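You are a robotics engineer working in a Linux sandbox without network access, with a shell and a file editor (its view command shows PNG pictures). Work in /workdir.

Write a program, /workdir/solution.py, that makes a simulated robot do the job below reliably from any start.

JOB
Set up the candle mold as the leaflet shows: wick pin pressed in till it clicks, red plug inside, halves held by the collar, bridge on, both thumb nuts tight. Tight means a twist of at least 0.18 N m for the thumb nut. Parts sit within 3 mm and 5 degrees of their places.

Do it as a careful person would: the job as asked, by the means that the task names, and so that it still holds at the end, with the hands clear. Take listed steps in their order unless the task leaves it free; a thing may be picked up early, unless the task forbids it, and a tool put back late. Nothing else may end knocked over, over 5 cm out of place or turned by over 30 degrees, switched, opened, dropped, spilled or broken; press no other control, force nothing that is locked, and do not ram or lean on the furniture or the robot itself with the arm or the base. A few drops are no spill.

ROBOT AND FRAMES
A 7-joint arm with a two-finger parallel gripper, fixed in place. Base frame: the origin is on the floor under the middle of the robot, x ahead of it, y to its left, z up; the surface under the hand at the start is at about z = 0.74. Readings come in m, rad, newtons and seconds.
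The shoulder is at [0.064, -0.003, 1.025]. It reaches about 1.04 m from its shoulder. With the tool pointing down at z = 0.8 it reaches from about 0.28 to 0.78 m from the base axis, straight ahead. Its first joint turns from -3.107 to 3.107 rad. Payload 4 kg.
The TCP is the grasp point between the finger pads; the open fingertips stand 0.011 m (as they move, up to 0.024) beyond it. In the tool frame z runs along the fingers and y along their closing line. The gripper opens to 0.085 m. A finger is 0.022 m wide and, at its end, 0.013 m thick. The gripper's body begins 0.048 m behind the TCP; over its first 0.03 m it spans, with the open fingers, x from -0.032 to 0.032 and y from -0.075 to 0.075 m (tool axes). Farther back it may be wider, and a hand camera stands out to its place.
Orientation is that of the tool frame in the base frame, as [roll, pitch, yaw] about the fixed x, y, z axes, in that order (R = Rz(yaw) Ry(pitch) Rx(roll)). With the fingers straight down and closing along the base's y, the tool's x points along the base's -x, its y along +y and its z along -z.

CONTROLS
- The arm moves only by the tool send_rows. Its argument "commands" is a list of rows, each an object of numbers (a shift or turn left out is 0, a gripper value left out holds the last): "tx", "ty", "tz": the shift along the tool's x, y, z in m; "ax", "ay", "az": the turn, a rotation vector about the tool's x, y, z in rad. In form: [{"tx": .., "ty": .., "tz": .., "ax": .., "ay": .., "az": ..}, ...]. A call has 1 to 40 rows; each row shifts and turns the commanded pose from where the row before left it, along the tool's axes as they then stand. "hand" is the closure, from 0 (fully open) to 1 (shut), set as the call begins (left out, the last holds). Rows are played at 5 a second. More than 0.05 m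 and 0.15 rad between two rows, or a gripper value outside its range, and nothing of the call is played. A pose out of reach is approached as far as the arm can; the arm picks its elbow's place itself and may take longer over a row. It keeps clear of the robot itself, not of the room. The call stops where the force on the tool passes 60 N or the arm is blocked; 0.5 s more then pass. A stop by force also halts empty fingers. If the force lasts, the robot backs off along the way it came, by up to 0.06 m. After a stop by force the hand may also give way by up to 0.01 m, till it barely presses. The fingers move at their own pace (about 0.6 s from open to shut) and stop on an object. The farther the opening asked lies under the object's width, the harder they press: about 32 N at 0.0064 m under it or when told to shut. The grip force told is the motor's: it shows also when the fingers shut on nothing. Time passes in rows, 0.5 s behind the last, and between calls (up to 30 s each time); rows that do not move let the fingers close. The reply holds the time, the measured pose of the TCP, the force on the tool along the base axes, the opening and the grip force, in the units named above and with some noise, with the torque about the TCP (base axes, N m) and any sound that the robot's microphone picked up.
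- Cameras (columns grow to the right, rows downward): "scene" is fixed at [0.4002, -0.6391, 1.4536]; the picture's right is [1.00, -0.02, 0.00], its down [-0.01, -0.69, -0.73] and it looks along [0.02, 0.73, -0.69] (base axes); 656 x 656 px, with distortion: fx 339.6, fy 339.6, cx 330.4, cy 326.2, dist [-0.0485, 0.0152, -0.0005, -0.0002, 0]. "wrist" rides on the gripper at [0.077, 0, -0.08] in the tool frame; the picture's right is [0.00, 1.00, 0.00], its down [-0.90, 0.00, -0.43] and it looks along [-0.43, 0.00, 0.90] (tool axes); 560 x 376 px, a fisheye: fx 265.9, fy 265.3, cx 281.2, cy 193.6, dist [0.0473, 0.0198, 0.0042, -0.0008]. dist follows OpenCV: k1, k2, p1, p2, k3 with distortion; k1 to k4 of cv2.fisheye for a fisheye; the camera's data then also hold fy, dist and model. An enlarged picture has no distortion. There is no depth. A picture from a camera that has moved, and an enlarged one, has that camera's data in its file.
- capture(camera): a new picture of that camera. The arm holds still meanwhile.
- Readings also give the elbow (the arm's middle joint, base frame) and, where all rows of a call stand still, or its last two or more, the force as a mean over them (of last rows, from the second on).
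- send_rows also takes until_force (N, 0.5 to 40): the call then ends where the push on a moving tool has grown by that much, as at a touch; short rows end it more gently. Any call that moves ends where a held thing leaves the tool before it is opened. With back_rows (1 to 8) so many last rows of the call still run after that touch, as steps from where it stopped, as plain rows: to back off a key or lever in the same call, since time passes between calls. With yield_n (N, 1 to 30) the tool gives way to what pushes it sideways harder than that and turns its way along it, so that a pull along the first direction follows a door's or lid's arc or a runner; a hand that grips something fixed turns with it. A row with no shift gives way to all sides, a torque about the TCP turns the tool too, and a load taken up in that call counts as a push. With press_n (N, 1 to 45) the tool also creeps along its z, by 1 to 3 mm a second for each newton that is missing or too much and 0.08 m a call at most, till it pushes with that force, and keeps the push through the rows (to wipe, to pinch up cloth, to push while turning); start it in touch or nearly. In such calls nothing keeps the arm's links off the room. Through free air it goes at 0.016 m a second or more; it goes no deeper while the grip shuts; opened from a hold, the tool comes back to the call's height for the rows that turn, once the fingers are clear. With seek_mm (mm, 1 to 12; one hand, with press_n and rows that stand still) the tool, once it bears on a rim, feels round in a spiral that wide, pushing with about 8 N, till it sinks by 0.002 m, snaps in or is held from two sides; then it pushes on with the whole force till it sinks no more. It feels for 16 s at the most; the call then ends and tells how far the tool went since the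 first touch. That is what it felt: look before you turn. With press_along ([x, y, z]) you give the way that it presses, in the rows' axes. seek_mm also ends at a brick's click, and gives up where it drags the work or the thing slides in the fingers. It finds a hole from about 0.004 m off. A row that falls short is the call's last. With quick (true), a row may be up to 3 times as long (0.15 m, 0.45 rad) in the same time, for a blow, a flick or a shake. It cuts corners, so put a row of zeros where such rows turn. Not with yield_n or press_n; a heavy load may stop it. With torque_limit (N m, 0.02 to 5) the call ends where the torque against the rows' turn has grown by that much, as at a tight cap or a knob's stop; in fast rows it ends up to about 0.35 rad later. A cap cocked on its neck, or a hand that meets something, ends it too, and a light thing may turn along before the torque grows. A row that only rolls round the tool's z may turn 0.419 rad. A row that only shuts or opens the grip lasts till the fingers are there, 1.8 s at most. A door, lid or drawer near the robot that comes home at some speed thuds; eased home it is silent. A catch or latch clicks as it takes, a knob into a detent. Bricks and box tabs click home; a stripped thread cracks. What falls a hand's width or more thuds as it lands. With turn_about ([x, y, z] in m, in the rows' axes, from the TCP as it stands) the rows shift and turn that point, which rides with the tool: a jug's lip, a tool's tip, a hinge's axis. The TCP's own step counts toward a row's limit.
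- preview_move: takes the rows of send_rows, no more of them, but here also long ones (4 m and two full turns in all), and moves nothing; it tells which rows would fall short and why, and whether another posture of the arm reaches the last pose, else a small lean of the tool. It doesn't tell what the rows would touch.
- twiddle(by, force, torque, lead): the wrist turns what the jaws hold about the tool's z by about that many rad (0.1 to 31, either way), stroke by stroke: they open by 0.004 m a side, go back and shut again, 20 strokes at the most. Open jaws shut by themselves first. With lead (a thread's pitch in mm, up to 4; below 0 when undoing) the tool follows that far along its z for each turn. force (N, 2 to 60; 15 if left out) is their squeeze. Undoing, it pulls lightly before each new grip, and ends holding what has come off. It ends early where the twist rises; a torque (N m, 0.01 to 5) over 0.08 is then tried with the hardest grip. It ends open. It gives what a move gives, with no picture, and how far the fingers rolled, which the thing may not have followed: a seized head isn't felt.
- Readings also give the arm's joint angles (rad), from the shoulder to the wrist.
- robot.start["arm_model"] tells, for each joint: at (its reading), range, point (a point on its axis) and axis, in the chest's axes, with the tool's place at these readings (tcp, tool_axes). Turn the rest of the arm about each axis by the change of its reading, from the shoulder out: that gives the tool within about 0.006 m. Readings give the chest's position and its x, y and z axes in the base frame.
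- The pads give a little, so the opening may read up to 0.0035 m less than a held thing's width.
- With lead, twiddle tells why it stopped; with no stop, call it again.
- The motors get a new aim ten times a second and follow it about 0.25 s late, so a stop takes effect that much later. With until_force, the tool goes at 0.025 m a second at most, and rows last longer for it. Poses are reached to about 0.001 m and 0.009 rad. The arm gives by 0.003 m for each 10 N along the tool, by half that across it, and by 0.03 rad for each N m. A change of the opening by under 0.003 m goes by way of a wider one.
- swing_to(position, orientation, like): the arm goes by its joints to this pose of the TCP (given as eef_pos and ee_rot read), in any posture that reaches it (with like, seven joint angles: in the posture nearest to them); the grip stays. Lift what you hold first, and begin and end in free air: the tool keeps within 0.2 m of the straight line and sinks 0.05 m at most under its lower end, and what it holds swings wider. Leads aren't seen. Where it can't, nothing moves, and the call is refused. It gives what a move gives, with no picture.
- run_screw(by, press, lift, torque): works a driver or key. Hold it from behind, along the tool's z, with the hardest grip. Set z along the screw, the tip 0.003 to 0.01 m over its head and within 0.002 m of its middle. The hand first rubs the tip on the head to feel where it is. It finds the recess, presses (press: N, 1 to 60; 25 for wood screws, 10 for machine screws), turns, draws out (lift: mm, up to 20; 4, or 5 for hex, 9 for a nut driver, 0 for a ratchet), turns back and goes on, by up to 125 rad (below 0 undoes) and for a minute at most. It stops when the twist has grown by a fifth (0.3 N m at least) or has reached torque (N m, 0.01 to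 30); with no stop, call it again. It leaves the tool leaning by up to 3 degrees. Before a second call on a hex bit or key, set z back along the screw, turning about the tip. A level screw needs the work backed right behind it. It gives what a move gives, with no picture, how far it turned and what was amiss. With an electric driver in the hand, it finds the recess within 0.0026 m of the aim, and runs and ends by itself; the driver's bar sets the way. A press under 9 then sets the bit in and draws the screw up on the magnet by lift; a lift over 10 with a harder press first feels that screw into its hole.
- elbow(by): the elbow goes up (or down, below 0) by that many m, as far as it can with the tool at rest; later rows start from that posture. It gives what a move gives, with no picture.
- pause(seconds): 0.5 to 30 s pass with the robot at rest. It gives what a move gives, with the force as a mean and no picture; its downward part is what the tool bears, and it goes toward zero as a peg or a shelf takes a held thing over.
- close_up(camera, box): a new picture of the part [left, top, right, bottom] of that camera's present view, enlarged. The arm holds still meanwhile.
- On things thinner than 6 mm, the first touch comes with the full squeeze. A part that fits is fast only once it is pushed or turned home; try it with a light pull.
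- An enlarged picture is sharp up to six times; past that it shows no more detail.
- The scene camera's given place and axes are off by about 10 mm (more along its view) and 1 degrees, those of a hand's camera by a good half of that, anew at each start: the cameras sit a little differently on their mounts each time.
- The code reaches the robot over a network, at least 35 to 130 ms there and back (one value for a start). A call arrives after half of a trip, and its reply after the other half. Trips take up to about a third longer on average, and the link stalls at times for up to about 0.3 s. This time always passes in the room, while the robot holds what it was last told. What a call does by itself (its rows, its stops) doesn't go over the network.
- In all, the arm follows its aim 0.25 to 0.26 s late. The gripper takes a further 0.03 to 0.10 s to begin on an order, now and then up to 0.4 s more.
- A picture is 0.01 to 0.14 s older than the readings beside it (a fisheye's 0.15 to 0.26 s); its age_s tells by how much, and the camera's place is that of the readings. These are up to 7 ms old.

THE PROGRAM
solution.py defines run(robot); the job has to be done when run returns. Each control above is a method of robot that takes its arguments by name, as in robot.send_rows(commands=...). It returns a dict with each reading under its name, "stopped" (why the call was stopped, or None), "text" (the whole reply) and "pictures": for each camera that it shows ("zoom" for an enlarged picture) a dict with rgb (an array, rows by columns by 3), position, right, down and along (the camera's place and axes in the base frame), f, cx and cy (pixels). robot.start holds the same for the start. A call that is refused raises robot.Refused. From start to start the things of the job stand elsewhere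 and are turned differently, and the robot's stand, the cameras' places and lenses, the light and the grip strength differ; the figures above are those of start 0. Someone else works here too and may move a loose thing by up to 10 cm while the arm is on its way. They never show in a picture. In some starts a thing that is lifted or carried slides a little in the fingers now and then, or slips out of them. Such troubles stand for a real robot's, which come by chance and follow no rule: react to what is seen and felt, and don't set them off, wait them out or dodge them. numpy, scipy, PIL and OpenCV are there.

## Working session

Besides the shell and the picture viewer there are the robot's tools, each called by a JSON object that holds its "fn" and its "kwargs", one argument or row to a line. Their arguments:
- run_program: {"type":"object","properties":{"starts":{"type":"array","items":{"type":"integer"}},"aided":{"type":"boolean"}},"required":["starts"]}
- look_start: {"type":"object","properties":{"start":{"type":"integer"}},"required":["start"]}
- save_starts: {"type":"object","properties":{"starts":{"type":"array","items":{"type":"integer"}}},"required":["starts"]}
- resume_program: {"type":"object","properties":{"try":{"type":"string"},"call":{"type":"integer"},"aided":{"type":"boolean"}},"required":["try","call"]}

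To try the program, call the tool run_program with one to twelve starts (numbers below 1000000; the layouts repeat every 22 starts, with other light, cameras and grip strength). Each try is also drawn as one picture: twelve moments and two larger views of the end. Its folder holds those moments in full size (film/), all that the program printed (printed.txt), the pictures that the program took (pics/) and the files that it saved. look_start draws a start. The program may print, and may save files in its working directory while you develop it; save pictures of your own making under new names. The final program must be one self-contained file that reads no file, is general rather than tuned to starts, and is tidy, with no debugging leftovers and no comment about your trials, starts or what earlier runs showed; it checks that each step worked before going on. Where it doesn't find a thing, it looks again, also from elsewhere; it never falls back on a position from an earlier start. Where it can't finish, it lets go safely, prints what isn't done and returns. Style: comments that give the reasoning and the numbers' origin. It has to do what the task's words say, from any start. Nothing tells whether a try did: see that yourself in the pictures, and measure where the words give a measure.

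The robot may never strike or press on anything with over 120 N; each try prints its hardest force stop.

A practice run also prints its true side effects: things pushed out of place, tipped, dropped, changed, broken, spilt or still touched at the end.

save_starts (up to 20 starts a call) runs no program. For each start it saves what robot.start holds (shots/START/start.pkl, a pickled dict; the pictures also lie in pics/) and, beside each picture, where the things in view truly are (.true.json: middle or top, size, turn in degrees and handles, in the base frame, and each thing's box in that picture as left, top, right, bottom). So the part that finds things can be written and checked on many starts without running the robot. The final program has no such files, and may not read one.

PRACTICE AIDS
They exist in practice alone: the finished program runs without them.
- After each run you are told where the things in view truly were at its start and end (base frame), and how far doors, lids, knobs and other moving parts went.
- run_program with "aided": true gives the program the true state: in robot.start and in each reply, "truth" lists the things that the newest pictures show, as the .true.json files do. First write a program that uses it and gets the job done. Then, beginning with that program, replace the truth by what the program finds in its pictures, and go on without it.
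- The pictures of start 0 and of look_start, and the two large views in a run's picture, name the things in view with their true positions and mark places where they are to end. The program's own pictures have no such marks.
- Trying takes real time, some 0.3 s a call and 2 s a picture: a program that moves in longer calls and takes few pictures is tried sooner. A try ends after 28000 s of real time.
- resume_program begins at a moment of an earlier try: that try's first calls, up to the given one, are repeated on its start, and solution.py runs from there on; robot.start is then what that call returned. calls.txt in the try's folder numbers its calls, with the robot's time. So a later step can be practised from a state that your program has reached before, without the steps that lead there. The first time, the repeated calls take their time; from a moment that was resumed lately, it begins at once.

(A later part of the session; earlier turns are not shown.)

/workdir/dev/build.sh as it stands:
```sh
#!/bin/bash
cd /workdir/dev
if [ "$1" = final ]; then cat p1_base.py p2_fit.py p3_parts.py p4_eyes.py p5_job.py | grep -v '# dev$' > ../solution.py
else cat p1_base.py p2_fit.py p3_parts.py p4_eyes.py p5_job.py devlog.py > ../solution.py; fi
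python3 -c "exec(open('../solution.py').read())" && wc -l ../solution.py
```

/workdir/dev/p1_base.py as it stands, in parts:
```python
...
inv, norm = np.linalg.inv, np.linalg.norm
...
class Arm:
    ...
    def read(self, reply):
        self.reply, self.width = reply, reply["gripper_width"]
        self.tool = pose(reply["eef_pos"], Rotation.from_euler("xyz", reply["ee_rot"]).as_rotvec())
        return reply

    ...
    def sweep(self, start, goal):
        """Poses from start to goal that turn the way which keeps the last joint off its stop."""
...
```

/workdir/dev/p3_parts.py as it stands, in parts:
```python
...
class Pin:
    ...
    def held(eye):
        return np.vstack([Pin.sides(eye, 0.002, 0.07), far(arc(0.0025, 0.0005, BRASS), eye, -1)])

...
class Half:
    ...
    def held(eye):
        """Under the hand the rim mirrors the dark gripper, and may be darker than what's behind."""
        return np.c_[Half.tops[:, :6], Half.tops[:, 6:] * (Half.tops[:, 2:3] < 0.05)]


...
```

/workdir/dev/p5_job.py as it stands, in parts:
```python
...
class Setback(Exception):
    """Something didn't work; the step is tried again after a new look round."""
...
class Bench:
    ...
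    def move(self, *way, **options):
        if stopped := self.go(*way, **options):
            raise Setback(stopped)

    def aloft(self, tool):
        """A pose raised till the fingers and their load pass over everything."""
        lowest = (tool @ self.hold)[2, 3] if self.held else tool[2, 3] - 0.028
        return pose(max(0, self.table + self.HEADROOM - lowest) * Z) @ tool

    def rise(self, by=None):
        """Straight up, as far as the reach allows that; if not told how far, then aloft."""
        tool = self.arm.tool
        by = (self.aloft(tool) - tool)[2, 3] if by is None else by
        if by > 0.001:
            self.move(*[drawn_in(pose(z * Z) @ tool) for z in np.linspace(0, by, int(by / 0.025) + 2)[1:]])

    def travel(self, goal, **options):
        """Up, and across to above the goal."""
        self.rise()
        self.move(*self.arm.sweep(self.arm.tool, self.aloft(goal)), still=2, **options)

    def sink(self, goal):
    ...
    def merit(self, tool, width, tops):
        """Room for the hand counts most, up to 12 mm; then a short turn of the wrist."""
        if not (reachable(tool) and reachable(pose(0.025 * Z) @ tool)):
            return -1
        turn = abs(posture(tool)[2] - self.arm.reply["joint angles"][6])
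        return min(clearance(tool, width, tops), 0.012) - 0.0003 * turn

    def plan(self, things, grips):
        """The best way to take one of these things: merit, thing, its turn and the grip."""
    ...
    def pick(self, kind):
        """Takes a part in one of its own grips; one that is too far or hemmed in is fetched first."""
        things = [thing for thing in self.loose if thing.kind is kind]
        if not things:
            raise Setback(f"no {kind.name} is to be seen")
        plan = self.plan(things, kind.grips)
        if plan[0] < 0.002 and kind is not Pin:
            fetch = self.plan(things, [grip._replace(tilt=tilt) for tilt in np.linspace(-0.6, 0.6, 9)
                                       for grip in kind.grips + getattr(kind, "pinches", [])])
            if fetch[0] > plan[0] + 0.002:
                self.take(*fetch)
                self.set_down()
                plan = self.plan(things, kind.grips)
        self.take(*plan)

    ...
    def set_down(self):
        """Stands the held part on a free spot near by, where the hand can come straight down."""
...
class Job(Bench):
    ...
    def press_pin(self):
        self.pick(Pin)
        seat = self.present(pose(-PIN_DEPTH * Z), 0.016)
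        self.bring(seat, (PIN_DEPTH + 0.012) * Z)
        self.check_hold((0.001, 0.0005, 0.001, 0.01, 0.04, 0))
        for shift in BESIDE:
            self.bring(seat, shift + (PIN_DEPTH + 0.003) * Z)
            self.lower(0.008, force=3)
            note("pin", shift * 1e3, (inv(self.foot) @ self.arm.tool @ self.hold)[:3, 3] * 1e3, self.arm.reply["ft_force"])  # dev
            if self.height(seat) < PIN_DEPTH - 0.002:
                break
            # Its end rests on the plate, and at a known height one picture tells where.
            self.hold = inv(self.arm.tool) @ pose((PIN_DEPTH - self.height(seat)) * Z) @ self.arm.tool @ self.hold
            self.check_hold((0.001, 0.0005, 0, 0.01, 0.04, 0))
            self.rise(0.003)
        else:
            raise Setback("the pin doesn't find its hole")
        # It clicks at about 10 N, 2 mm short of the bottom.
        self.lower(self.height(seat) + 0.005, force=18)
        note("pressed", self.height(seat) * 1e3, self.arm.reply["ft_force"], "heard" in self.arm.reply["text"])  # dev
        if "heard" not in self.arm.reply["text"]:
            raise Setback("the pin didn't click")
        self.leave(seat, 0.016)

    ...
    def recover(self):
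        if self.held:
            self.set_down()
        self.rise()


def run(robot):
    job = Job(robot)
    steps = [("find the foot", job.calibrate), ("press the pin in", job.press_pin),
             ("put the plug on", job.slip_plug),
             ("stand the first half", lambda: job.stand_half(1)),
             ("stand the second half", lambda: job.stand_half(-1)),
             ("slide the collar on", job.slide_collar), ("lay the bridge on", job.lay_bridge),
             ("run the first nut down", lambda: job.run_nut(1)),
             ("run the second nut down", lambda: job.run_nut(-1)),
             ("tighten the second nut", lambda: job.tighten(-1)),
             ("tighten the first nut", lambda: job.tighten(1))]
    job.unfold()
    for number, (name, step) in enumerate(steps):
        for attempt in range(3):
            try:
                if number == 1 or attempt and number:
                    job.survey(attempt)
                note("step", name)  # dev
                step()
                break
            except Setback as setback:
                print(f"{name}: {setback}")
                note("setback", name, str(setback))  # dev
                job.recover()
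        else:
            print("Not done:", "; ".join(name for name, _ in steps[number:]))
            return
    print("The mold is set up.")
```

```bash
cd /workdir/dev; python3 - <<'E'
s=open('p5_job.py').read()
s=s.replace("""Room for the hand counts most, up to 12 mm""","""Room for the hand counts most, up to 8 mm""").replace("0.012) - 0.0003 * turn","0.008) - 0.0005 * turn")
s=s.replace('''        self.move(*self.arm.sweep(self.arm.tool, self.aloft(goal)), still=2, **options)
''','''        way = self.arm.sweep(self.arm.tool, self.aloft(goal))
        self.move(*way, still=2, **options)
        if norm((self.arm.tool - way[-1])[:3]) > 0.1:
            raise Setback("the arm didn't get there")
''')
s=s.replace('''        self.pick(Pin)
''','''        if not self.held:
            self.pick(Pin)
''')
s=s.replace('''        if self.held:
            self.set_down()
        self.rise()''','''        self.rise()
        if self.held and self.held.kind is not Pin:
            self.set_down()''')
s=s.replace("if number == 1 or attempt and number:","if (number == 1 or attempt and number) and not job.held:")
s=s.replace("if plan[0] < 0.002 and kind","if plan[0] < 0.0005 and kind")
open('p5_job.py','w').write(s)
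E
python3 mock.py 1 2 4 16 20 21 2>&1 | cut -c1-420; ./build.sh
```

```text
1 The mold is set up.
   t=392 wick pin m=4.7 r=0.855 tilt=-0.50 | mold half m=8.7 r=0.820 tilt=0.30 | bridge m=7.5 r=0.673 tilt=0.00
2 The mold is set up.
   t=401 wick pin m=5.0 r=0.793 tilt=-0.50 | mold half m=7.6 r=0.748 tilt=-0.30 | mold half m=6.5 r=0.656 tilt=0.00 | bridge m=7.3 r=0.686 tilt=0.00
4 The mold is set up.
   t=392 wick pin m=4.9 r=0.829 tilt=-0.50 | mold half m=5.2 r=0.870 tilt=0.60 PINCH | bridge m=7.4 r=0.714 tilt=0.00
16 The mold is set up.
   t=358 wick pin m=5.3 r=0.717 tilt=-0.50 | bridge m=6.2 r=0.638 tilt=0.00
20 The mold is set up.
   t=361 wick pin m=4.7 r=0.855 tilt=-0.50 | mold half m=7.4 r=0.509 tilt=0.00 | mold half m=7.4 r=0.563 tilt=0.00
21 The mold is set up.
   t=391 wick pin m=5.2 r=0.740 tilt=-0.50 | mold half m=10.3 r=0.716 tilt=-0.15 | collar m=7.7 r=0.563 tilt=0.00 | bridge m=7.8 r=0.707 tilt=0.00
1058 ../solution.py
```

{"fn": "run_program", "kwargs": {
  "starts": [25,45,46,48,50,60],
  "aided": true
}}

```text
start 25: the program ran to its end; ended at 342 s after 212 calls; force stops 0; side effects: none; picture: runs/019_start25/film.png
truly, at the start (base frame, m): mold plug middle [0.552, 0.412, 0.749], turned 154.0 degrees; mold half middle [0.494, 0.286, 0.78], turned 32.0 degrees; mold half middle [0.681, 0.083, 0.78], turned -134.0 degrees; mold collar middle [0.554, 0.149, 0.749], turned 159.0 degrees; wick bridge middle [0.77, 0.042, 0.746], turned -87.0 degrees; wick pin middle [0.759, 0.456, 0.804], turned 180.0 degrees; thumb nut middle [0.643, -0.007, 0.748], turned -54.0 degrees; thumb nut middle [0.702, -0.057, 0.748], turned -157.0 degrees; clay wheel bead middle [0.63, -0.185, 0.748], turned -70.0 degrees; clay ball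 bead middle [0.63, -0.27, 0.755], turned -70.0 degrees; clay bowl bead middle [0.72, -0.185, 0.751], turned -70.0 degrees
truly, at the end (base frame, m): mold plug middle [0.69, 0.219, 0.765], turned 78.0 degrees; mold half middle [0.69, 0.232, 0.796], turned 90.0 degrees; mold half middle [0.669, 0.076, 0.751], turned -54.0 degrees; mold collar middle [0.554, 0.149, 0.749], turned 159.0 degrees; wick bridge middle [0.77, 0.042, 0.746], turned -87.0 degrees; wick pin middle [0.69, 0.22, 0.802], turned -179.0 degrees; thumb nut middle [0.643, -0.007, 0.748], turned -54.0 degrees; thumb nut middle [0.702, -0.057, 0.748], turned -157.0 degrees
put the plug on: the red plug slipped out of the fingers
stand the first half: the mold half slipped out of the fingers
stand the second half: no mold half is to be seen
stand the second half: no mold half is to be seen
stand the second half: no mold half is to be seen
Not done: stand the second half; slide the collar on; lay the bridge on; run the first nut down; run the second nut down; tighten the second nut; tighten the first nut

start 45: the program ran to its end; ended at 1020 s after 358 calls; force stops 0; side effects: none; picture: runs/019_start45/film.png
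truly, at the start (base frame, m): mold plug middle [0.542, 0.461, 0.749], turned 135.0 degrees; mold half middle [0.761, 0.403, 0.78], turned -132.0 degrees; mold half middle [0.497, 0.255, 0.78], turned -11.0 degrees; mold collar middle [0.574, 0.155, 0.749], turned -100.0 degrees; wick bridge middle [0.732, 0.043, 0.746], turned -55.0 degrees; wick pin middle [0.709, 0.556, 0.804], turned 180.0 degrees; thumb nut middle [0.583, 0.062, 0.748], turned 91.0 degrees; thumb nut middle [0.641, 0.011, 0.748], turned 124.0 degrees; clay wheel bead middle [0.58, -0.085, 0.748], turned -70.0 degrees; clay bowl bead middle [0.67, -0.085, 0.751], turned -70.0 degrees; clay ball bead middle [0.58, -0.17, 0.755], turned -70.0 degrees; clay barrel bead middle [0.66, -0.17, 0.749], turned -70.0 degrees; clay bird middle [0.735, -0.13, 0.763], turned -90.0 degrees; totem foot middle [0.63, -0.3, 0.761], turned -90.0 degrees; mold foot middle [0.64, 0.32, 0.799], turned -90.0 degrees
truly, at the end (base frame, m): mold plug middle [0.64, 0.32, 0.765], turned 79.0 degrees; mold half middle [0.64, 0.309, 0.796], turned -90.0 degrees; mold half middle [0.64, 0.332, 0.796], turned 90.0 degrees; mold collar middle [0.64, 0.321, 0.813], turned -100.0 degrees; wick bridge middle [0.641, 0.319, 0.842], turned -90.0 degrees; wick pin middle [0.64, 0.32, 0.803], turned -169.0 degrees; thumb nut middle [0.64, 0.372, 0.856], turned 75.0 degrees; thumb nut middle [0.64, 0.268, 0.856], turned 124.0 degrees; mold foot middle [0.64, 0.32, 0.799], turned -90.0 degrees; leaflet middle [0.951, 0.33, 0.873], turned -91.0 degrees
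put the plug on: the red plug isn't where it was
The mold is set up.

start 46: the program ran to its end; ended at 922 s after 397 calls; force stops 0; side effects: none; picture: runs/019_start46/film.png
truly, at the start (base frame, m): mold plug middle [0.519, 0.32, 0.749], turned 5.0 degrees; mold half middle [0.767, 0.276, 0.78], turned 7.0 degrees; mold half middle [0.496, 0.427, 0.78], turned 174.0 degrees; mold collar middle [0.521, 0.144, 0.749], turned -87.0 degrees; wick bridge middle [0.74, 0.087, 0.746], turned 160.0 degrees; wick pin middle [0.709, 0.456, 0.804], turned 180.0 degrees; thumb nut middle [0.54, 0.003, 0.748], turned -38.0 degrees; thumb nut middle [0.62, -0.027, 0.748], turned -89.0 degrees; clay wheel bead middle [0.58, -0.185, 0.748], turned -70.0 degrees; clay bowl bead middle [0.67, -0.185, 0.751], turned -70.0 degrees; clay ball bead middle [0.58, -0.27, 0.755], turned -70.0 degrees; clay barrel bead middle [0.66, -0.27, 0.749], turned -70.0 degrees; clay bird middle [0.735, -0.23, 0.763], turned -90.0 degrees; mold foot middle [0.64, 0.22, 0.799], turned -90.0 degrees; totem foot middle [0.63, -0.4, 0.761], turned -90.0 degrees
truly, at the end (base frame, m): mold half middle [0.64, 0.209, 0.796], turned -91.0 degrees; mold half middle [0.64, 0.231, 0.796], turned 89.0 degrees; mold collar middle [0.639, 0.22, 0.813], turned -76.0 degrees; wick bridge middle [0.641, 0.22, 0.842], turned 91.0 degrees; wick pin middle [0.64, 0.22, 0.803], turned 162.0 degrees; thumb nut middle [0.64, 0.272, 0.856], turned -30.0 degrees; thumb nut middle [0.641, 0.168, 0.856], turned -78.0 degrees; mold foot middle [0.64, 0.22, 0.799], turned -90.0 degrees; leaflet middle [0.943, 0.289, 0.873], turned -93.0 degrees
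The mold is set up.

start 48: the program ran to its end; ended at 158 s after 83 calls; force stops 0; side effects: none; picture: runs/019_start48/film.png
truly, at the start (base frame, m): mold plug middle [0.625, 0.286, 0.749], turned 128.0 degrees; mold half middle [0.861, 0.322, 0.78], turned -104.0 degrees; mold half middle [0.636, 0.146, 0.78], turned 152.0 degrees; mold collar middle [0.562, 0.003, 0.749], turned -15.0 degrees; wick bridge middle [0.763, -0.125, 0.746], turned -1.0 degrees; wick pin middle [0.809, 0.356, 0.804], turned 180.0 degrees; thumb nut middle [0.6, -0.083, 0.748], turned 32.0 degrees; thumb nut middle [0.601, -0.173, 0.748], turned -80.0 degrees; clay wheel bead middle [0.68, -0.285, 0.748], turned -70.0 degrees; clay ball bead middle [0.68, -0.37, 0.755], turned -70.0 degrees; clay bowl bead middle [0.77, -0.285, 0.751], turned -70.0 degrees; mold foot middle [0.74, 0.12, 0.799], turned -90.0 degrees; clay barrel bead middle [0.76, -0.37, 0.749], turned -70.0 degrees
truly, at the end (base frame, m): mold plug middle [0.625, 0.286, 0.749], turned 128.0 degrees; mold half middle [0.861, 0.322, 0.78], turned -104.0 degrees; mold half middle [0.636, 0.146, 0.78], turned 152.0 degrees; mold collar middle [0.562, 0.003, 0.749], turned -15.0 degrees; wick pin middle [0.785, 0.117, 0.759], turned -91.0 degrees; mold foot middle [0.74, 0.12, 0.799], turned -90.0 degrees
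press the pin in: the wick pin slipped out of the fingers
press the pin in: the wick pin isn't where it was
press the pin in: the wick pin isn't where it was
Not done: press the pin in; put the plug on; stand the first half; stand the second half; slide the collar on; lay the bridge on; run the first nut down; run the second nut down; tighten the second nut; tighten the first nut

start 50: the program crashed; ended at 780 s after 403 calls; force stops 0; side effects: none; picture: runs/019_start50/film.png
truly, at the start (base frame, m): mold plug middle [0.597, 0.23, 0.749], turned 171.0 degrees; mold half middle [0.472, 0.074, 0.78], turned -29.0 degrees; mold half middle [0.494, -0.029, 0.78], turned -172.0 degrees; mold collar middle [0.531, -0.119, 0.749], turned 102.0 degrees; wick bridge middle [0.72, -0.165, 0.746], turned 47.0 degrees; wick pin middle [0.708, 0.256, 0.804], turned 180.0 degrees; thumb nut middle [0.628, -0.14, 0.748], turned 121.0 degrees; thumb nut middle [0.582, -0.248, 0.748], turned 151.0 degrees
truly, at the end (base frame, m): mold half middle [0.64, 0.032, 0.796], turned 90.0 degrees; mold half middle [0.639, 0.009, 0.796], turned -90.0 degrees; mold collar middle [0.64, 0.02, 0.813], turned 111.0 degrees; wick bridge middle [0.64, 0.02, 0.842], turned 90.0 degrees; wick pin middle [0.64, 0.02, 0.803], turned 169.0 degrees; thumb nut middle [0.64, -0.032, 0.862], turned 82.0 degrees; thumb nut middle [0.64, 0.072, 0.856], turned 180.0 degrees; mold foot middle [0.64, 0.02, 0.799], turned -90.0 degrees; leaflet middle [0.933, 0.034, 0.873], turned -89.0 degrees; clay bowl bead middle [0.67, -0.385, 0.751], turned -70.0 degrees; clay wheel bead middle [0.58, -0.385, 0.748], turned -70.0 degrees; clay bird middle [0.735, -0.43, 0.763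], turned -90.0 degrees
run the first nut down: the fingers missed the thumb nut
run the second nut down: the nut doesn't come tight
Traceback (most recent call last):
  File "solution.py", line 1003, in run
    step()
    ~~~~^^
  File "solution.py", line 993, in <lambda>
    ("run the second nut down", lambda: job.run_nut(-1)),
                                        ~~~~~~~~~~~^^^^
  File "solution.py", line 966, in run_nut
    raise Setback("the nut doesn't come tight")
<run_path>.Setback: the nut doesn't come tight

During handling of the above exception, another exception occurred:

Traceback (most recent call last):
  File "solution.py", line 1056, in run
    try: _run(_P)
         ~~~~^^^^
  File "solution.py", line 1008, in run
    job.recover()
    ~~~~~~~~~~~^^
  File "solution.py", line 980, in recover
    self.rise()
    ~~~~~~~~~^^
  File "solution.py", line 571, in rise
    self.move(*[drawn_in(pose(z * Z) @ tool) for z in np.linspace(0, by, int(by / 0.025) + 2)[1:]])
    ~~~~~~~~~^^^^^^^^^^^^^^^^^^^^^^^^^^^^^^^^^^^^^^^^^^^^^^^^^^^^^^^^^^^^^^^^^^^^^^^^^^^^^^^^^^^^^^
  File "solution.py", line 558, in move
    if stopped := self.go(*way, **options):
                  ~~~~~~~^^^^^^^^^^^^^^^^^
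  File "solution.py", line 554, in go
    raise Setback(f"the {name} slipped out of the fingers")
<run_path>.Setback: the thumb nut slipped out of the fingers

start 60: the program crashed; ended at 708 s after 286 calls; force stops 0; side effects: none; picture: runs/019_start60/film.png
truly, at the start (base frame, m): mold plug middle [0.524, 0.082, 0.749], turned 139.0 degrees; mold half middle [0.514, 0.187, 0.78], turned 49.0 degrees; mold half middle [0.732, -0.016, 0.78], turned 178.0 degrees; mold collar middle [0.454, -0.004, 0.749], turned -94.0 degrees; wick bridge middle [0.684, -0.131, 0.746], turned -172.0 degrees; wick pin middle [0.708, 0.306, 0.804], turned -180.0 degrees; thumb nut middle [0.641, -0.251, 0.748], turned 180.0 degrees; thumb nut middle [0.672, -0.188, 0.748], turned 76.0 degrees; mold foot middle [0.64, 0.07, 0.799], turned -90.0 degrees
truly, at the end (base frame, m): mold half middle [0.64, 0.06, 0.796], turned -90.0 degrees; mold half middle [0.64, 0.083, 0.796], turned 90.0 degrees; mold collar middle [0.641, 0.071, 0.813], turned -114.0 degrees; wick bridge middle [0.641, 0.07, 0.842], turned -90.0 degrees; wick pin middle [0.64, 0.07, 0.802], turned 151.0 degrees; thumb nut middle [0.64, 0.122, 0.856], turned -176.0 degrees; thumb nut middle [0.64, 0.018, 0.858], turned -93.0 degrees; mold foot middle [0.64, 0.07, 0.799], turned -90.0 degrees; leaflet middle [0.935, 0.035, 0.873], turned -94.0 degrees; clay bowl bead middle [0.67, -0.335, 0.751], turned -70.0 degrees; clay wheel bead middle [0.58, -0.335, 0.748], turned -70.0 degrees; clay bird middle [0.735, -0.379, 0.763], turned -90.0 degrees
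run the second nut down: the nut doesn't come tight
Traceback (most recent call last):
  File "solution.py", line 1003, in run
    step()
    ~~~~^^
  File "solution.py", line 993, in <lambda>
    ("run the second nut down", lambda: job.run_nut(-1)),
                                        ~~~~~~~~~~~^^^^
  File "solution.py", line 966, in run_nut
    raise Setback("the nut doesn't come tight")
<run_path>.Setback: the nut doesn't come tight

During handling of the above exception, another exception occurred:

Traceback (most recent call last):
  File "solution.py", line 1056, in run
    try: _run(_P)
         ~~~~^^^^
  File "solution.py", line 1008, in run
    job.recover()
    ~~~~~~~~~~~^^
  File "solution.py", line 980, in recover
    self.rise()
    ~~~~~~~~~^^
  File "solution.py", line 571, in rise
    self.move(*[drawn_in(pose(z * Z) @ tool) for z in np.linspace(0, by, int(by / 0.025) + 2)[1:]])
    ~~~~~~~~~^^^^^^^^^^^^^^^^^^^^^^^^^^^^^^^^^^^^^^^^^^^^^^^^^^^^^^^^^^^^^^^^^^^^^^^^^^^^^^^^^^^^^^
  File "solution.py", line 558, in move
    if stopped := self.go(*way, **options):
                  ~~~~~~~^^^^^^^^^^^^^^^^^
  File "solution.py", line 554, in go
    raise Setback(f"the {name} slipped out of the fingers")
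<run_path>.Setback: the thumb nut slipped out of the fingers
```

```bash
cd /workdir/runs; cut -c1-230 019_start25/notes.txt | grep -v search; echo; cut -c1-230 019_start48/notes.txt | grep -v search
```

```text
[3 t=13] step find the foot
[15 t=37] calib 0.917 [0.69 0.22 0.76] [[ 0.   -0.9  -0.43  0.08] [ 1.   -0.    0.01  0.  ] [-0.01 -0.43  0.9  -0.08] [ 0.    0.    0.    1.  ]]
[27 t=54] step press the pin in
[27 t=54] take wick pin 0.005 [0.76 0.46 0.75] 4.363 Grip(at=(0, 0, 0.078), width=0.005, opening=0.03, yaw=0.0, tilt=-0.5, bonus=0.0)
[32 t=74] sight wick pin 0.992 [ 1.62 -1.22  0.03] | err [-0.5 -0.6 -0.8] tilt 1.9/2
[36 t=78] sight wick pin 1.000 [0.15 0.06 0.  ] | err [-0.4 -0.5 -0.8] tilt 1.9/2
[41 t=86] shut wick pin 0.005
[42 t=86] hold wick pin 0.613 [-0.82  0.32  0.  ] [ 0.22 -0.   -0.  ] | err [ 1.   0.2 -0.8] tilt 2.1/2
[45 t=91] foot 0.960 [-0.22 -0.14  0.  ] | err [ 0.1 -0.4 -0.3] tilt 0.0/0
[49 t=98] hold wick pin 0.925 [-0.74 -0.15 -0.88] [-0.11  0.3   0.  ] | err [ 0.4  1.  -0.7] tilt 0.2/0
[55 t=105] pin [0. 0. 0.] [ 0.94  0.39 -3.39] [0.1, 1.1, 3.4]
    !! [56 t=107] ['heard: snap']
[56 t=107] pressed -0.476 [-0.2, 0.2, 9.4] True
[58 t=110] step put the plug on
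[64 t=121] tip 0.958 [ -0.44  -1.15 103.99] | err [-0.1  0.1 -0.3] tilt 0.6/1
[64 t=121] take red plug 0.008 [0.55 0.41 0.74] 1.920 Grip(at=(0, 0, 0.007), width=0.037, opening=0.055, yaw=0.0, tilt=0.0, bonus=0.0)
[66 t=124] sight red plug 1.000 [ 0.63 -1.02  0.  ] | err [ 0.1 -0.8 -0.3] tilt 0.0/0
[70 t=132] sight red plug 1.000 [-0.36  0.15  0.  ] | err [-0.2 -0.6 -0.3] tilt 0.0/0
[75 t=138] shut red plug 0.037
[76 t=138] hold red plug 0.956 [0.05 0.14 0.  ] [-0.  0.  0.] | err [-0.4 -0.6 -0.3] tilt 0.0/0
    !! [78 t=143] ['heard: thud', 'STOP stopped in row 8: the held thing left the tool; the commanded pose is now the measured one']
[78 t=143] setback put the plug on the red plug slipped out of the fingers
[90 t=157] step put the plug on
[95 t=173] tip 0.925 [ -0.13  -0.57 104.  ] | err [-0.   0.4 -0.3] tilt 0.3/1
[95 t=173] take red plug 0.008 [0.6  0.34 0.74] 1.745 Grip(at=(0, 0, 0.007), width=0.037, opening=0.055, yaw=0.0, tilt=0.0, bonus=0.0)
[98 t=176] sight red plug 1.000 [0.12 0.58 0.  ] | err [ 0.6  0.2 -0.3] tilt 0.0/0
[102 t=184] sight red plug 1.000 [-0.12 -0.15  0.  ] | err [ 0.5  0.1 -0.3] tilt 0.0/0
[107 t=191] shut red plug 0.037
[108 t=191] hold red plug 0.926 [0.12 0.15 0.  ] [ 0. -0. -0.] | err [ 0.3  0.1 -0.3] tilt 0.0/0
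[111 t=194] foot 0.826 [0.06 0.49 0.  ] | err [ 0.1  0.1 -0.3] tilt 0.0/0
[114 t=197] hold red plug 0.853 [ 0.52 -0.05  0.91] [-0.03  0.59  0.  ] | err [0.3 0.5 0.2] tilt 0.5/0
[117 t=202] feel red plug [0. 0. 0.] [ 0.62  0.48 85.22] [-0.6, 0.5, -0.8]
[119 t=209] feel red plug [0. 0. 0.] [ 0.8   0.16 28.02] [0.6, -1.0, -0.5]
[123 t=213] confirm red plug 0.853 [-0.1  -0.33  1.58] [0.12 0.48 0.  ] | err [0.1 0.9 0.8] tilt 0.5/0
[123 t=213] step stand the first half
[123 t=213] take mold half 0.011 [0.69 0.09 0.74] 0 Grip(at=(0.0115, 0, 0.056), width=0.0457, opening=0.062, yaw=3.141592653589793, tilt=0.0, bonus=0.0031415926535897933)
[125 t=215] sight mold half 0.918 [-0.42  0.09  0.  ] | err [ 0.1 -0.  -0.3] tilt 0.0/0
[129 t=220] sight mold half 0.910 [-0.2  -0.19  0.  ] | err [-0.2 -0.2 -0.3] tilt 0.0/0
[134 t=227] shut mold half 0.046
[135 t=227] hold mold half 0.877 [0.36 0.03 0.  ] [-0.    0.   -0.22] | err [-0.4  0.6 -0.3] tilt 0.0/0
    !! [136 t=229] ['STOP stopped in row 6: the held thing left the tool; the commanded pose is now the measured one']
[136 t=229] setback stand the first half the mold half slipped out of the fingers
[148 t=245] step stand the first half
[148 t=245] take mold half 0.008 [0.49 0.28 0.74] 0 Grip(at=(0.0115, 0, 0.056), width=0.0457, opening=0.062, yaw=0, tilt=0.0, bonus=0.0)
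[150 t=257] sight mold half 0.967 [-0.97 -1.02  0.  ] | err [ 0.2 -0.2 -0.3] tilt 0.0/0
[154 t=262] sight mold half 0.959 [0.03 0.17 0.  ] | err [ 0.3 -0.1 -0.3] tilt 0.0/0
[159 t=269] shut mold half 0.046
[160 t=269] hold mold half 0.738 [ 0.07 -0.24  0.  ] [ 0.    0.   -0.12] | err [-0.5 -0.3 -0.3] tilt 0.0/0
[163 t=273] foot 0.667 [-0.04 -0.    0.  ] | err [ 0.1  0.1 -0.3] tilt 0.0/0
[165 t=275] hold mold half 0.787 [-0.6   0.09 -0.38] [0.1  0.28 0.01] | err [ 0.1 -0.3 -0.1] tilt 0.3/0
[173 t=289] feel mold half [0. 0. 0.] [-0.97 -0.21  3.71] [0.4, 0.6, -0.9]
[175 t=290] hold mold half 0.803 [-0.09  0.02  0.01] [0.01 0.08 0.08] | err [-0.2 -0.5 -0.7] tilt 0.2/0
[180 t=295] feel mold half [0. 0. 0.] [ 1.   -0.38  7.04] [0.3, 0.3, 0.0]
[182 t=296] hold mold half 0.803 [-0.    0.02 -0.03] [ 0.02 -0.01 -0.05] | err [-0.4 -0.8 -0.5] tilt 0.1/0
[184 t=299] feel mold half [-0.87 -0.5   0.  ] [-0.56  0.18  0.14] [0.4, -0.1, 2.6]
[188 t=302] confirm mold half 0.975 [ 0.2  -0.16 -0.15] [-0.15  0.06  0.01] | err [ 0.2 -0.5 -1. ] tilt 0.2/0
[188 t=302] step stand the second half
[188 t=302] setback stand the second half no mold half is to be seen
[200 t=318] step stand the second half
[200 t=318] setback stand the second half no mold half is to be seen
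[212 t=342] step stand the second half
[212 t=342] setback stand the second half no mold half is to be seen

[2 t=7] step find the foot
[14 t=32] calib 0.793 [0.74 0.12 0.76] [[ 0.01 -0.9  -0.43  0.07] [ 1.    0.01  0.02  0.  ] [-0.01 -0.43  0.9  -0.08] [ 0.    0.    0.    1.  ]]
[26 t=48] step press the pin in
[26 t=48] take wick pin 0.005 [0.81 0.36 0.75] 2.967 Grip(at=(0, 0, 0.078), width=0.005, opening=0.03, yaw=0.0, tilt=-0.5, bonus=0.0)
[31 t=68] sight wick pin 0.942 [ 1.52 -2.52  0.03] | err [-1.1 -0.5 -0.6] tilt 1.9/2
[35 t=72] sight wick pin 0.933 [ 0.18 -0.02  0.01] | err [-1.  -0.5 -0.6] tilt 1.9/2
[42 t=82] shut wick pin 0.005
[43 t=82] hold wick pin 0.588 [-1.52  0.49  0.  ] [-0.02  0.    0.  ] | err [ 1.4 -0.3 -0.6] tilt 1.9/2
[46 t=86] foot 0.828 [0.18 0.4  0.  ] | err [ 0.2 -0.  -0.1] tilt 0.0/0
    !! [48 t=92] ['STOP stopped in row 23: the held thing left the tool; the commanded pose is now the measured one']
[48 t=92] setback press the pin in the wick pin slipped out of the fingers
[61 t=111] step press the pin in
[61 t=111] take wick pin 0.006 [0.31 0.23 0.75] 0.698 Grip(at=(0, 0, 0.078), width=0.005, opening=0.03, yaw=0.0, tilt=-0.5, bonus=0.0)
[66 t=126] sight wick pin 0.092 [-9.2  -7.78  0.35] | err [-484.1  110.    44.4] tilt 6.3/90
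[66 t=126] setback press the pin in the wick pin isn't where it was
[78 t=142] step press the pin in
[78 t=142] take wick pin 0.006 [0.31 0.2  0.75] 0.524 Grip(at=(0, 0, 0.078), width=0.005, opening=0.03, yaw=0.0, tilt=-0.5, bonus=0.0)
[83 t=158] sight wick pin 0.033 [-5.17 -5.43  1.08] | err [-486.7   85.1   44.4] tilt 11.1/90
[83 t=158] setback press the pin in the wick pin isn't where it was
```

```bash
cd /workdir/runs; for s in 50 60; do echo == $s; sed -n '/step run the first nut/,/Traceback/p' 019_start$s/notes.txt | grep -v search | cut -c1-200; done
```

```text
== 50
[248 t=356] step run the first nut down
[248 t=356] take thumb nut 0.008 [ 0.58 -0.25  0.74] 1.047 Grip(at=(0, 0, 0.0055), width=0.0278, opening=0.044, yaw=0.0, tilt=0.0, bonus=0.0)
[250 t=358] sight thumb nut 1.000 [-0.63  0.69  0.  ] | err [0.4 0.4 0.4] tilt 0.0/0
[255 t=367] sight thumb nut 1.000 [-0.47 -0.35  0.  ] | err [-0.1  0.1  0.4] tilt 0.0/0
[260 t=373] shut thumb nut 0.000
[261 t=375] setback run the first nut down the fingers missed the thumb nut
[274 t=393] step run the first nut down
[274 t=393] take thumb nut 0.008 [ 0.53 -0.29  0.74] 5.760 Grip(at=(0, 0, 0.0055), width=0.0278, opening=0.044, yaw=0.0, tilt=0.0, bonus=0.0)
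[276 t=406] sight thumb nut 1.000 [0.13 1.22 0.  ] | err [0.1 0.2 0.4] tilt 0.0/0
[281 t=414] sight thumb nut 0.750 [-0.12 -0.08  0.  ] | err [0.  0.1 0.4] tilt 0.0/0
[286 t=420] shut thumb nut 0.028
[287 t=420] hold thumb nut 0.850 [-0.05 -0.19  0.  ] [0. 0. 0.] | err [-0.1 -0.   0.4] tilt 0.0/1
[290 t=425] foot 0.516 [-0.54  0.2   0.  ] | err [-0.3 -0.3  0.4] tilt 0.0/0
[293 t=427] hold thumb nut 0.783 [ 0.42 -0.16  0.54] [-0.4  -0.12  0.  ] | err [0.5 0.4 1.5] tilt 0.6/1
[298 t=433] feel thumb nut [0. 0. 0.] [0.14 0.42 7.04] [0.7, 0.1, 0.1]
    !! [299 t=496] ['fingers rolled: 16.057']
[299 t=496] twist [  0.57  51.93 126.85] None
    !! [300 t=567] ['fingers rolled: 15.708']
[300 t=567] twist [  0.77  52.13 125.65] None
    !! [301 t=644] ['fingers rolled: 10.629']
[301 t=644] twist [ -0.23  52.03 124.85] None
    !! [302 t=658] ['fingers rolled: 0.384', 'STOP the twist at the wrist rose to the torque asked for']
[302 t=658] twist [ -0.13  52.43 125.25] the twist at the wrist rose to the torque asked for
[306 t=661] confirm thumb nut 0.533 [-2.31 -2.17  6.  ] [ 1.03 -1.81  0.  ] | err [-2.8 -2.7  5.9] tilt 2.1/0
[306 t=661] step run the second nut down
[306 t=661] take thumb nut 0.008 [ 0.63 -0.14  0.74] 4.014 Grip(at=(0, 0, 0.0055), width=0.0278, opening=0.044, yaw=0.0, tilt=0.0, bonus=0.0)
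[308 t=663] sight thumb nut 1.000 [-1.05  0.2   0.  ] | err [ 0.5 -0.3  0.4] tilt 0.0/0
[312 t=671] sight thumb nut 0.950 [-0.28  0.43  0.  ] | err [0.2 0.1 0.4] tilt 0.0/0
[317 t=677] shut thumb nut 0.028
[318 t=677] hold thumb nut 0.850 [ 0.   -0.18  0.  ] [-0.  0.  0.] | err [0.  0.2 0.4] tilt 0.0/0
[321 t=681] foot 0.590 [ 0.14 -2.64  0.  ] | err [-0.1 -3.   0.4] tilt 0.0/0
[323 t=682] hold thumb nut 0.950 [ 0.26 -0.1   0.39] [-0.17 -0.02  0.  ] | err [0.1 0.2 1.4] tilt 0.1/0
[326 t=686] feel thumb nut [0. 0. 0.] [ 0.52  0.18 11.09] [-0.3, -0.3, 0.2]
[328 t=687] hold thumb nut 0.933 [-0.02  0.02  0.02] [-0.07  0.49  0.  ] | err [-0.3  0.3  1.5] tilt 0.5/1
[333 t=693] feel thumb nut [0. 0. 0.] [ 0.05  0.66 11.11] [0.1, -0.6, 0.4]
[335 t=694] hold thumb nut 0.933 [-0.04 -0.01 -0.  ] [-0.06  0.2  -0.  ] | err [-0.6  0.1  1.1] tilt 0.0/0
[337 t=696] feel thumb nut [-0.87 -0.5   0.  ] [ 1.12 -0.4  11.01] [0.0, 0.3, 0.0]
[339 t=697] hold thumb nut 0.950 [-0.16 -0.04 -0.05] [-0.05  0.6   0.  ] | err [-0.2  0.2  0.5] tilt 0.8/1
[341 t=700] feel thumb nut [ 0. -1.  0.] [ 0.5   0.55 10.87] [0.4, 0.7, 1.3]
[343 t=700] hold thumb nut 0.933 [-0.05 -0.03  0.09] [-0.08  0.48  0.  ] | err [0.2 0.1 1.6] tilt 0.7/1
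[348 t=706] feel thumb nut [ 0.87 -0.5   0.  ] [ 0.36  0.9  11.07] [0.0, 0.0, 0.7]
[350 t=707] hold thumb nut 0.933 [-0.02 -0.    0.03] [ 0.02  0.23 -0.  ] | err [-0.2 -0.3  0.9] tilt 0.3/1
[352 t=709] feel thumb nut [0.87 0.5  0.  ] [ 0.04  1.49 11.1 ] [-0.4, 0.4, 0.9]
[354 t=710] hold thumb nut 0.917 [-0.04  0.    0.01] [-0.01  0.19  0.  ] | err [-0.5 -0.1  0.9] tilt 0.3/0
[359 t=716] feel thumb nut [0. 1. 0.] [-1.89 -0.45  9.3 ] [0.5, 0.8, -0.7]
[361 t=717] hold thumb nut 0.917 [-0.12  0.01 -0.01] [ 0.03  0.47 -0.  ] | err [ 0.1 -0.4  0.7] tilt 0.7/1
[363 t=719] feel thumb nut [-0.87  0.5   0.  ] [ 0.27 -0.84 11.11] [0.3, -0.3, -0.4]
[365 t=720] hold thumb nut 0.917 [-0.01 -0.    0.05] [-0.01  0.19  0.  ] | err [ 0.6 -0.7  0.4] tilt 0.0/0
[369 t=725] feel thumb nut [-1.85 -0.77  0.  ] [ 1.2  -1.59 11.16] [-0.4, 0.0, -0.1]
[371 t=725] hold thumb nut 0.917 [-0.09  0.01  0.04] [ 0.06  0.5  -0.  ] | err [ 0.  -0.8  1.4] tilt 0.5/1
[375 t=730] feel thumb nut [-0.77 -1.85  0.  ] [ 1.21 -0.68 11.1 ] [0.0, 0.1, 0.5]
[377 t=731] hold thumb nut 0.917 [-0.03  0.01  0.06] [ 0.01  0.27 -0.  ] | err [0.1 0.2 1.4] tilt 0.3/1
[379 t=734] feel thumb nut [ 0.77 -1.85  0.  ] [ 1.94  0.48 11.07] [0.4, -0.2, 0.5]
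[381 t=734] hold thumb nut 0.900 [-0.04 -0.   -0.02] [-0.01  0.12  0.  ] | err [-0.4 -0.7  0.9] tilt 0.2/1
[383 t=737] feel thumb nut [ 1.85 -0.77  0.  ] [ 0.11  2.74 11.06] [-0.7, 0.2, 0.6]
[385 t=738] hold thumb nut 0.917 [-0.03  0.01  0.02] [0.02 0.21 0.  ] | err [-0.   0.2  0.8] tilt 0.2/0
[387 t=741] feel thumb nut [1.85 0.77 0.  ] [-0.59  2.34 11.17] [-0.3, 0.1, 1.1]
[389 t=742] hold thumb nut 0.917 [-0.02  0.   -0.01] [-0.    0.02 -0.  ] | err [-0.   0.1  0.9] tilt 0.3/0
[392 t=745] feel thumb nut [0.77 1.85 0.  ] [-2.66  0.43  9.37] [-0.9, 0.8, -0.1]
[394 t=746] hold thumb nut 0.900 [ 0.   -0.01  0.01] [-0.01 -0.01  0.  ] | err [-0.4  0.3  0.8] tilt 0.2/0
[396 t=749] feel thumb nut [-0.77  1.85  0.  ] [-2.69 -0.94  6.77] [0.2, 1.0, -3.9]
    !! [397 t=769] ['fingers rolled: 1.571', 'STOP the grip shut on nothing']
[397 t=769] twist [  0.01 -45.23 138.55] the grip shut on nothing
    !! [398 t=771] ['fingers rolled: 0.0', 'STOP the jaws are shut, and hold nothing']
[398 t=771] twist [  0.01 -45.23 138.55] the jaws are shut, and hold nothing
    !! [399 t=773] ['fingers rolled: 0.0', 'STOP the jaws are shut, and hold nothing']
[399 t=773] twist [  0.01 -45.23 138.55] the jaws are shut, and hold nothing
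    !! [400 t=775] ['fingers rolled: 0.0', 'STOP the jaws are shut, and hold nothing']
[400 t=775] twist [  0.01 -45.23 138.55] the jaws are shut, and hold nothing
    !! [401 t=777] ['fingers rolled: 0.0', 'STOP the jaws are shut, and hold nothing']
[401 t=777] twist [  0.01 -45.23 138.55] the jaws are shut, and hold nothing
    !! [402 t=779] ['fingers rolled: 0.0', 'STOP the jaws are shut, and hold nothing']
[402 t=779] twist [  0.01 -45.23 138.55] the jaws are shut, and hold nothing
[402 t=779] setback run the second nut down the nut doesn't come tight
Traceback (most recent call last):
== 60
[223 t=344] step run the first nut down
[223 t=344] take thumb nut 0.008 [ 0.64 -0.25  0.74] 0.698 Grip(at=(0, 0, 0.0055), width=0.0278, opening=0.044, yaw=0.0, tilt=0.0, bonus=0.0)
[225 t=347] sight thumb nut 1.000 [-0.89 -0.65  0.  ] | err [-0.4 -0.1  0.1] tilt 0.0/0
[229 t=355] sight thumb nut 0.983 [0.42 0.14 0.  ] | err [0.  0.1 0.1] tilt 0.0/0
[233 t=360] shut thumb nut 0.028
[234 t=360] hold thumb nut 0.917 [ 0.23 -0.14  0.  ] [-0.  0.  0.] | err [-0.7  0.1  0.1] tilt 0.0/1
[237 t=365] foot 0.657 [ 0.05 -0.06  0.  ] | err [-0.1  0.1  0.1] tilt 0.0/0
[239 t=367] hold thumb nut 0.950 [ 0.46 -0.16  0.39] [-0.57 -0.54 -0.  ] | err [ 0.3 -0.4  0.6] tilt 0.8/1
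[244 t=373] feel thumb nut [0. 0. 0.] [-0.02  0.09  6.99] [0.3, 0.6, -0.9]
    !! [245 t=436] ['fingers rolled: 16.581']
[245 t=436] twist [  0.97  51.85 125.84] None
    !! [246 t=508] ['fingers rolled: 15.708']
[246 t=508] twist [  0.57  52.05 125.34] None
    !! [247 t=547] ['fingers rolled: 5.603', 'STOP the twist at the wrist rose to the torque asked for']
[247 t=547] twist [  0.27  51.65 124.84] the twist at the wrist rose to the torque asked for
[251 t=550] confirm thumb nut 0.567 [ 0.6  -2.23  4.22] [ 1.97 -0.49  0.01] | err [ 0.6 -2.3  3.8] tilt 2.0/0
[251 t=550] step run the second nut down
[251 t=550] take thumb nut 0.008 [ 0.67 -0.19  0.74] 4.363 Grip(at=(0, 0, 0.0055), width=0.0278, opening=0.044, yaw=0.0, tilt=0.0, bonus=0.0)
[253 t=552] sight thumb nut 1.000 [-1.59 -0.42  0.  ] | err [-0.6  0.2  0.1] tilt 0.0/0
[257 t=560] sight thumb nut 0.867 [0.21 0.19 0.  ] | err [-0.4  0.3  0.1] tilt 0.0/0
[264 t=569] shut thumb nut 0.028
[265 t=569] hold thumb nut 0.817 [-0.14  0.02  0.  ] [ 0.  0. -0.] | err [-0.3  0.5  0.1] tilt 0.0/0
[268 t=573] foot 0.667 [0.17 0.65 0.  ] | err [0.1 0.8 0.1] tilt 0.0/0
[270 t=574] hold thumb nut 0.950 [ 0.8  -0.01 -3.48] [-0.07 -0.61 -0.  ] | err [-0.1  0.1  0.5] tilt 0.7/1
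[274 t=580] feel thumb nut [0. 0. 0.] [ 0.37 -0.09  9.01] [1.3, -1.4, -0.3]
[276 t=580] hold thumb nut 0.983 [ 0.36  0.02 -0.25] [ 0.   -2.08 -0.  ] | err [-0.3 -0.6  0.1] tilt 1.7/2
[279 t=584] feel thumb nut [0. 0. 0.] [ 0.63 -0.04  6.76] [0.8, -1.8, 0.3]
    !! [280 t=645] ['fingers rolled: 14.312']
[280 t=645] twist [  0.09 -52.9  130.94] None
    !! [281 t=699] ['fingers rolled: 8.29', 'STOP the grip shut on nothing']
[281 t=699] twist [ -0.01 -52.5  135.14] the grip shut on nothing
    !! [282 t=701] ['fingers rolled: 0.0', 'STOP the jaws are shut, and hold nothing']
[282 t=701] twist [ -0.01 -52.5  135.14] the jaws are shut, and hold nothing
    !! [283 t=703] ['fingers rolled: 0.0', 'STOP the jaws are shut, and hold nothing']
[283 t=703] twist [ -0.01 -52.5  135.14] the jaws are shut, and hold nothing
    !! [284 t=705] ['fingers rolled: 0.0', 'STOP the jaws are shut, and hold nothing']
[284 t=705] twist [ -0.01 -52.5  135.14] the jaws are shut, and hold nothing
    !! [285 t=707] ['fingers rolled: 0.0', 'STOP the jaws are shut, and hold nothing']
[285 t=707] twist [ -0.01 -52.5  135.14] the jaws are shut, and hold nothing
[285 t=707] setback run the second nut down the nut doesn't come tight
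Traceback (most recent call last):
```

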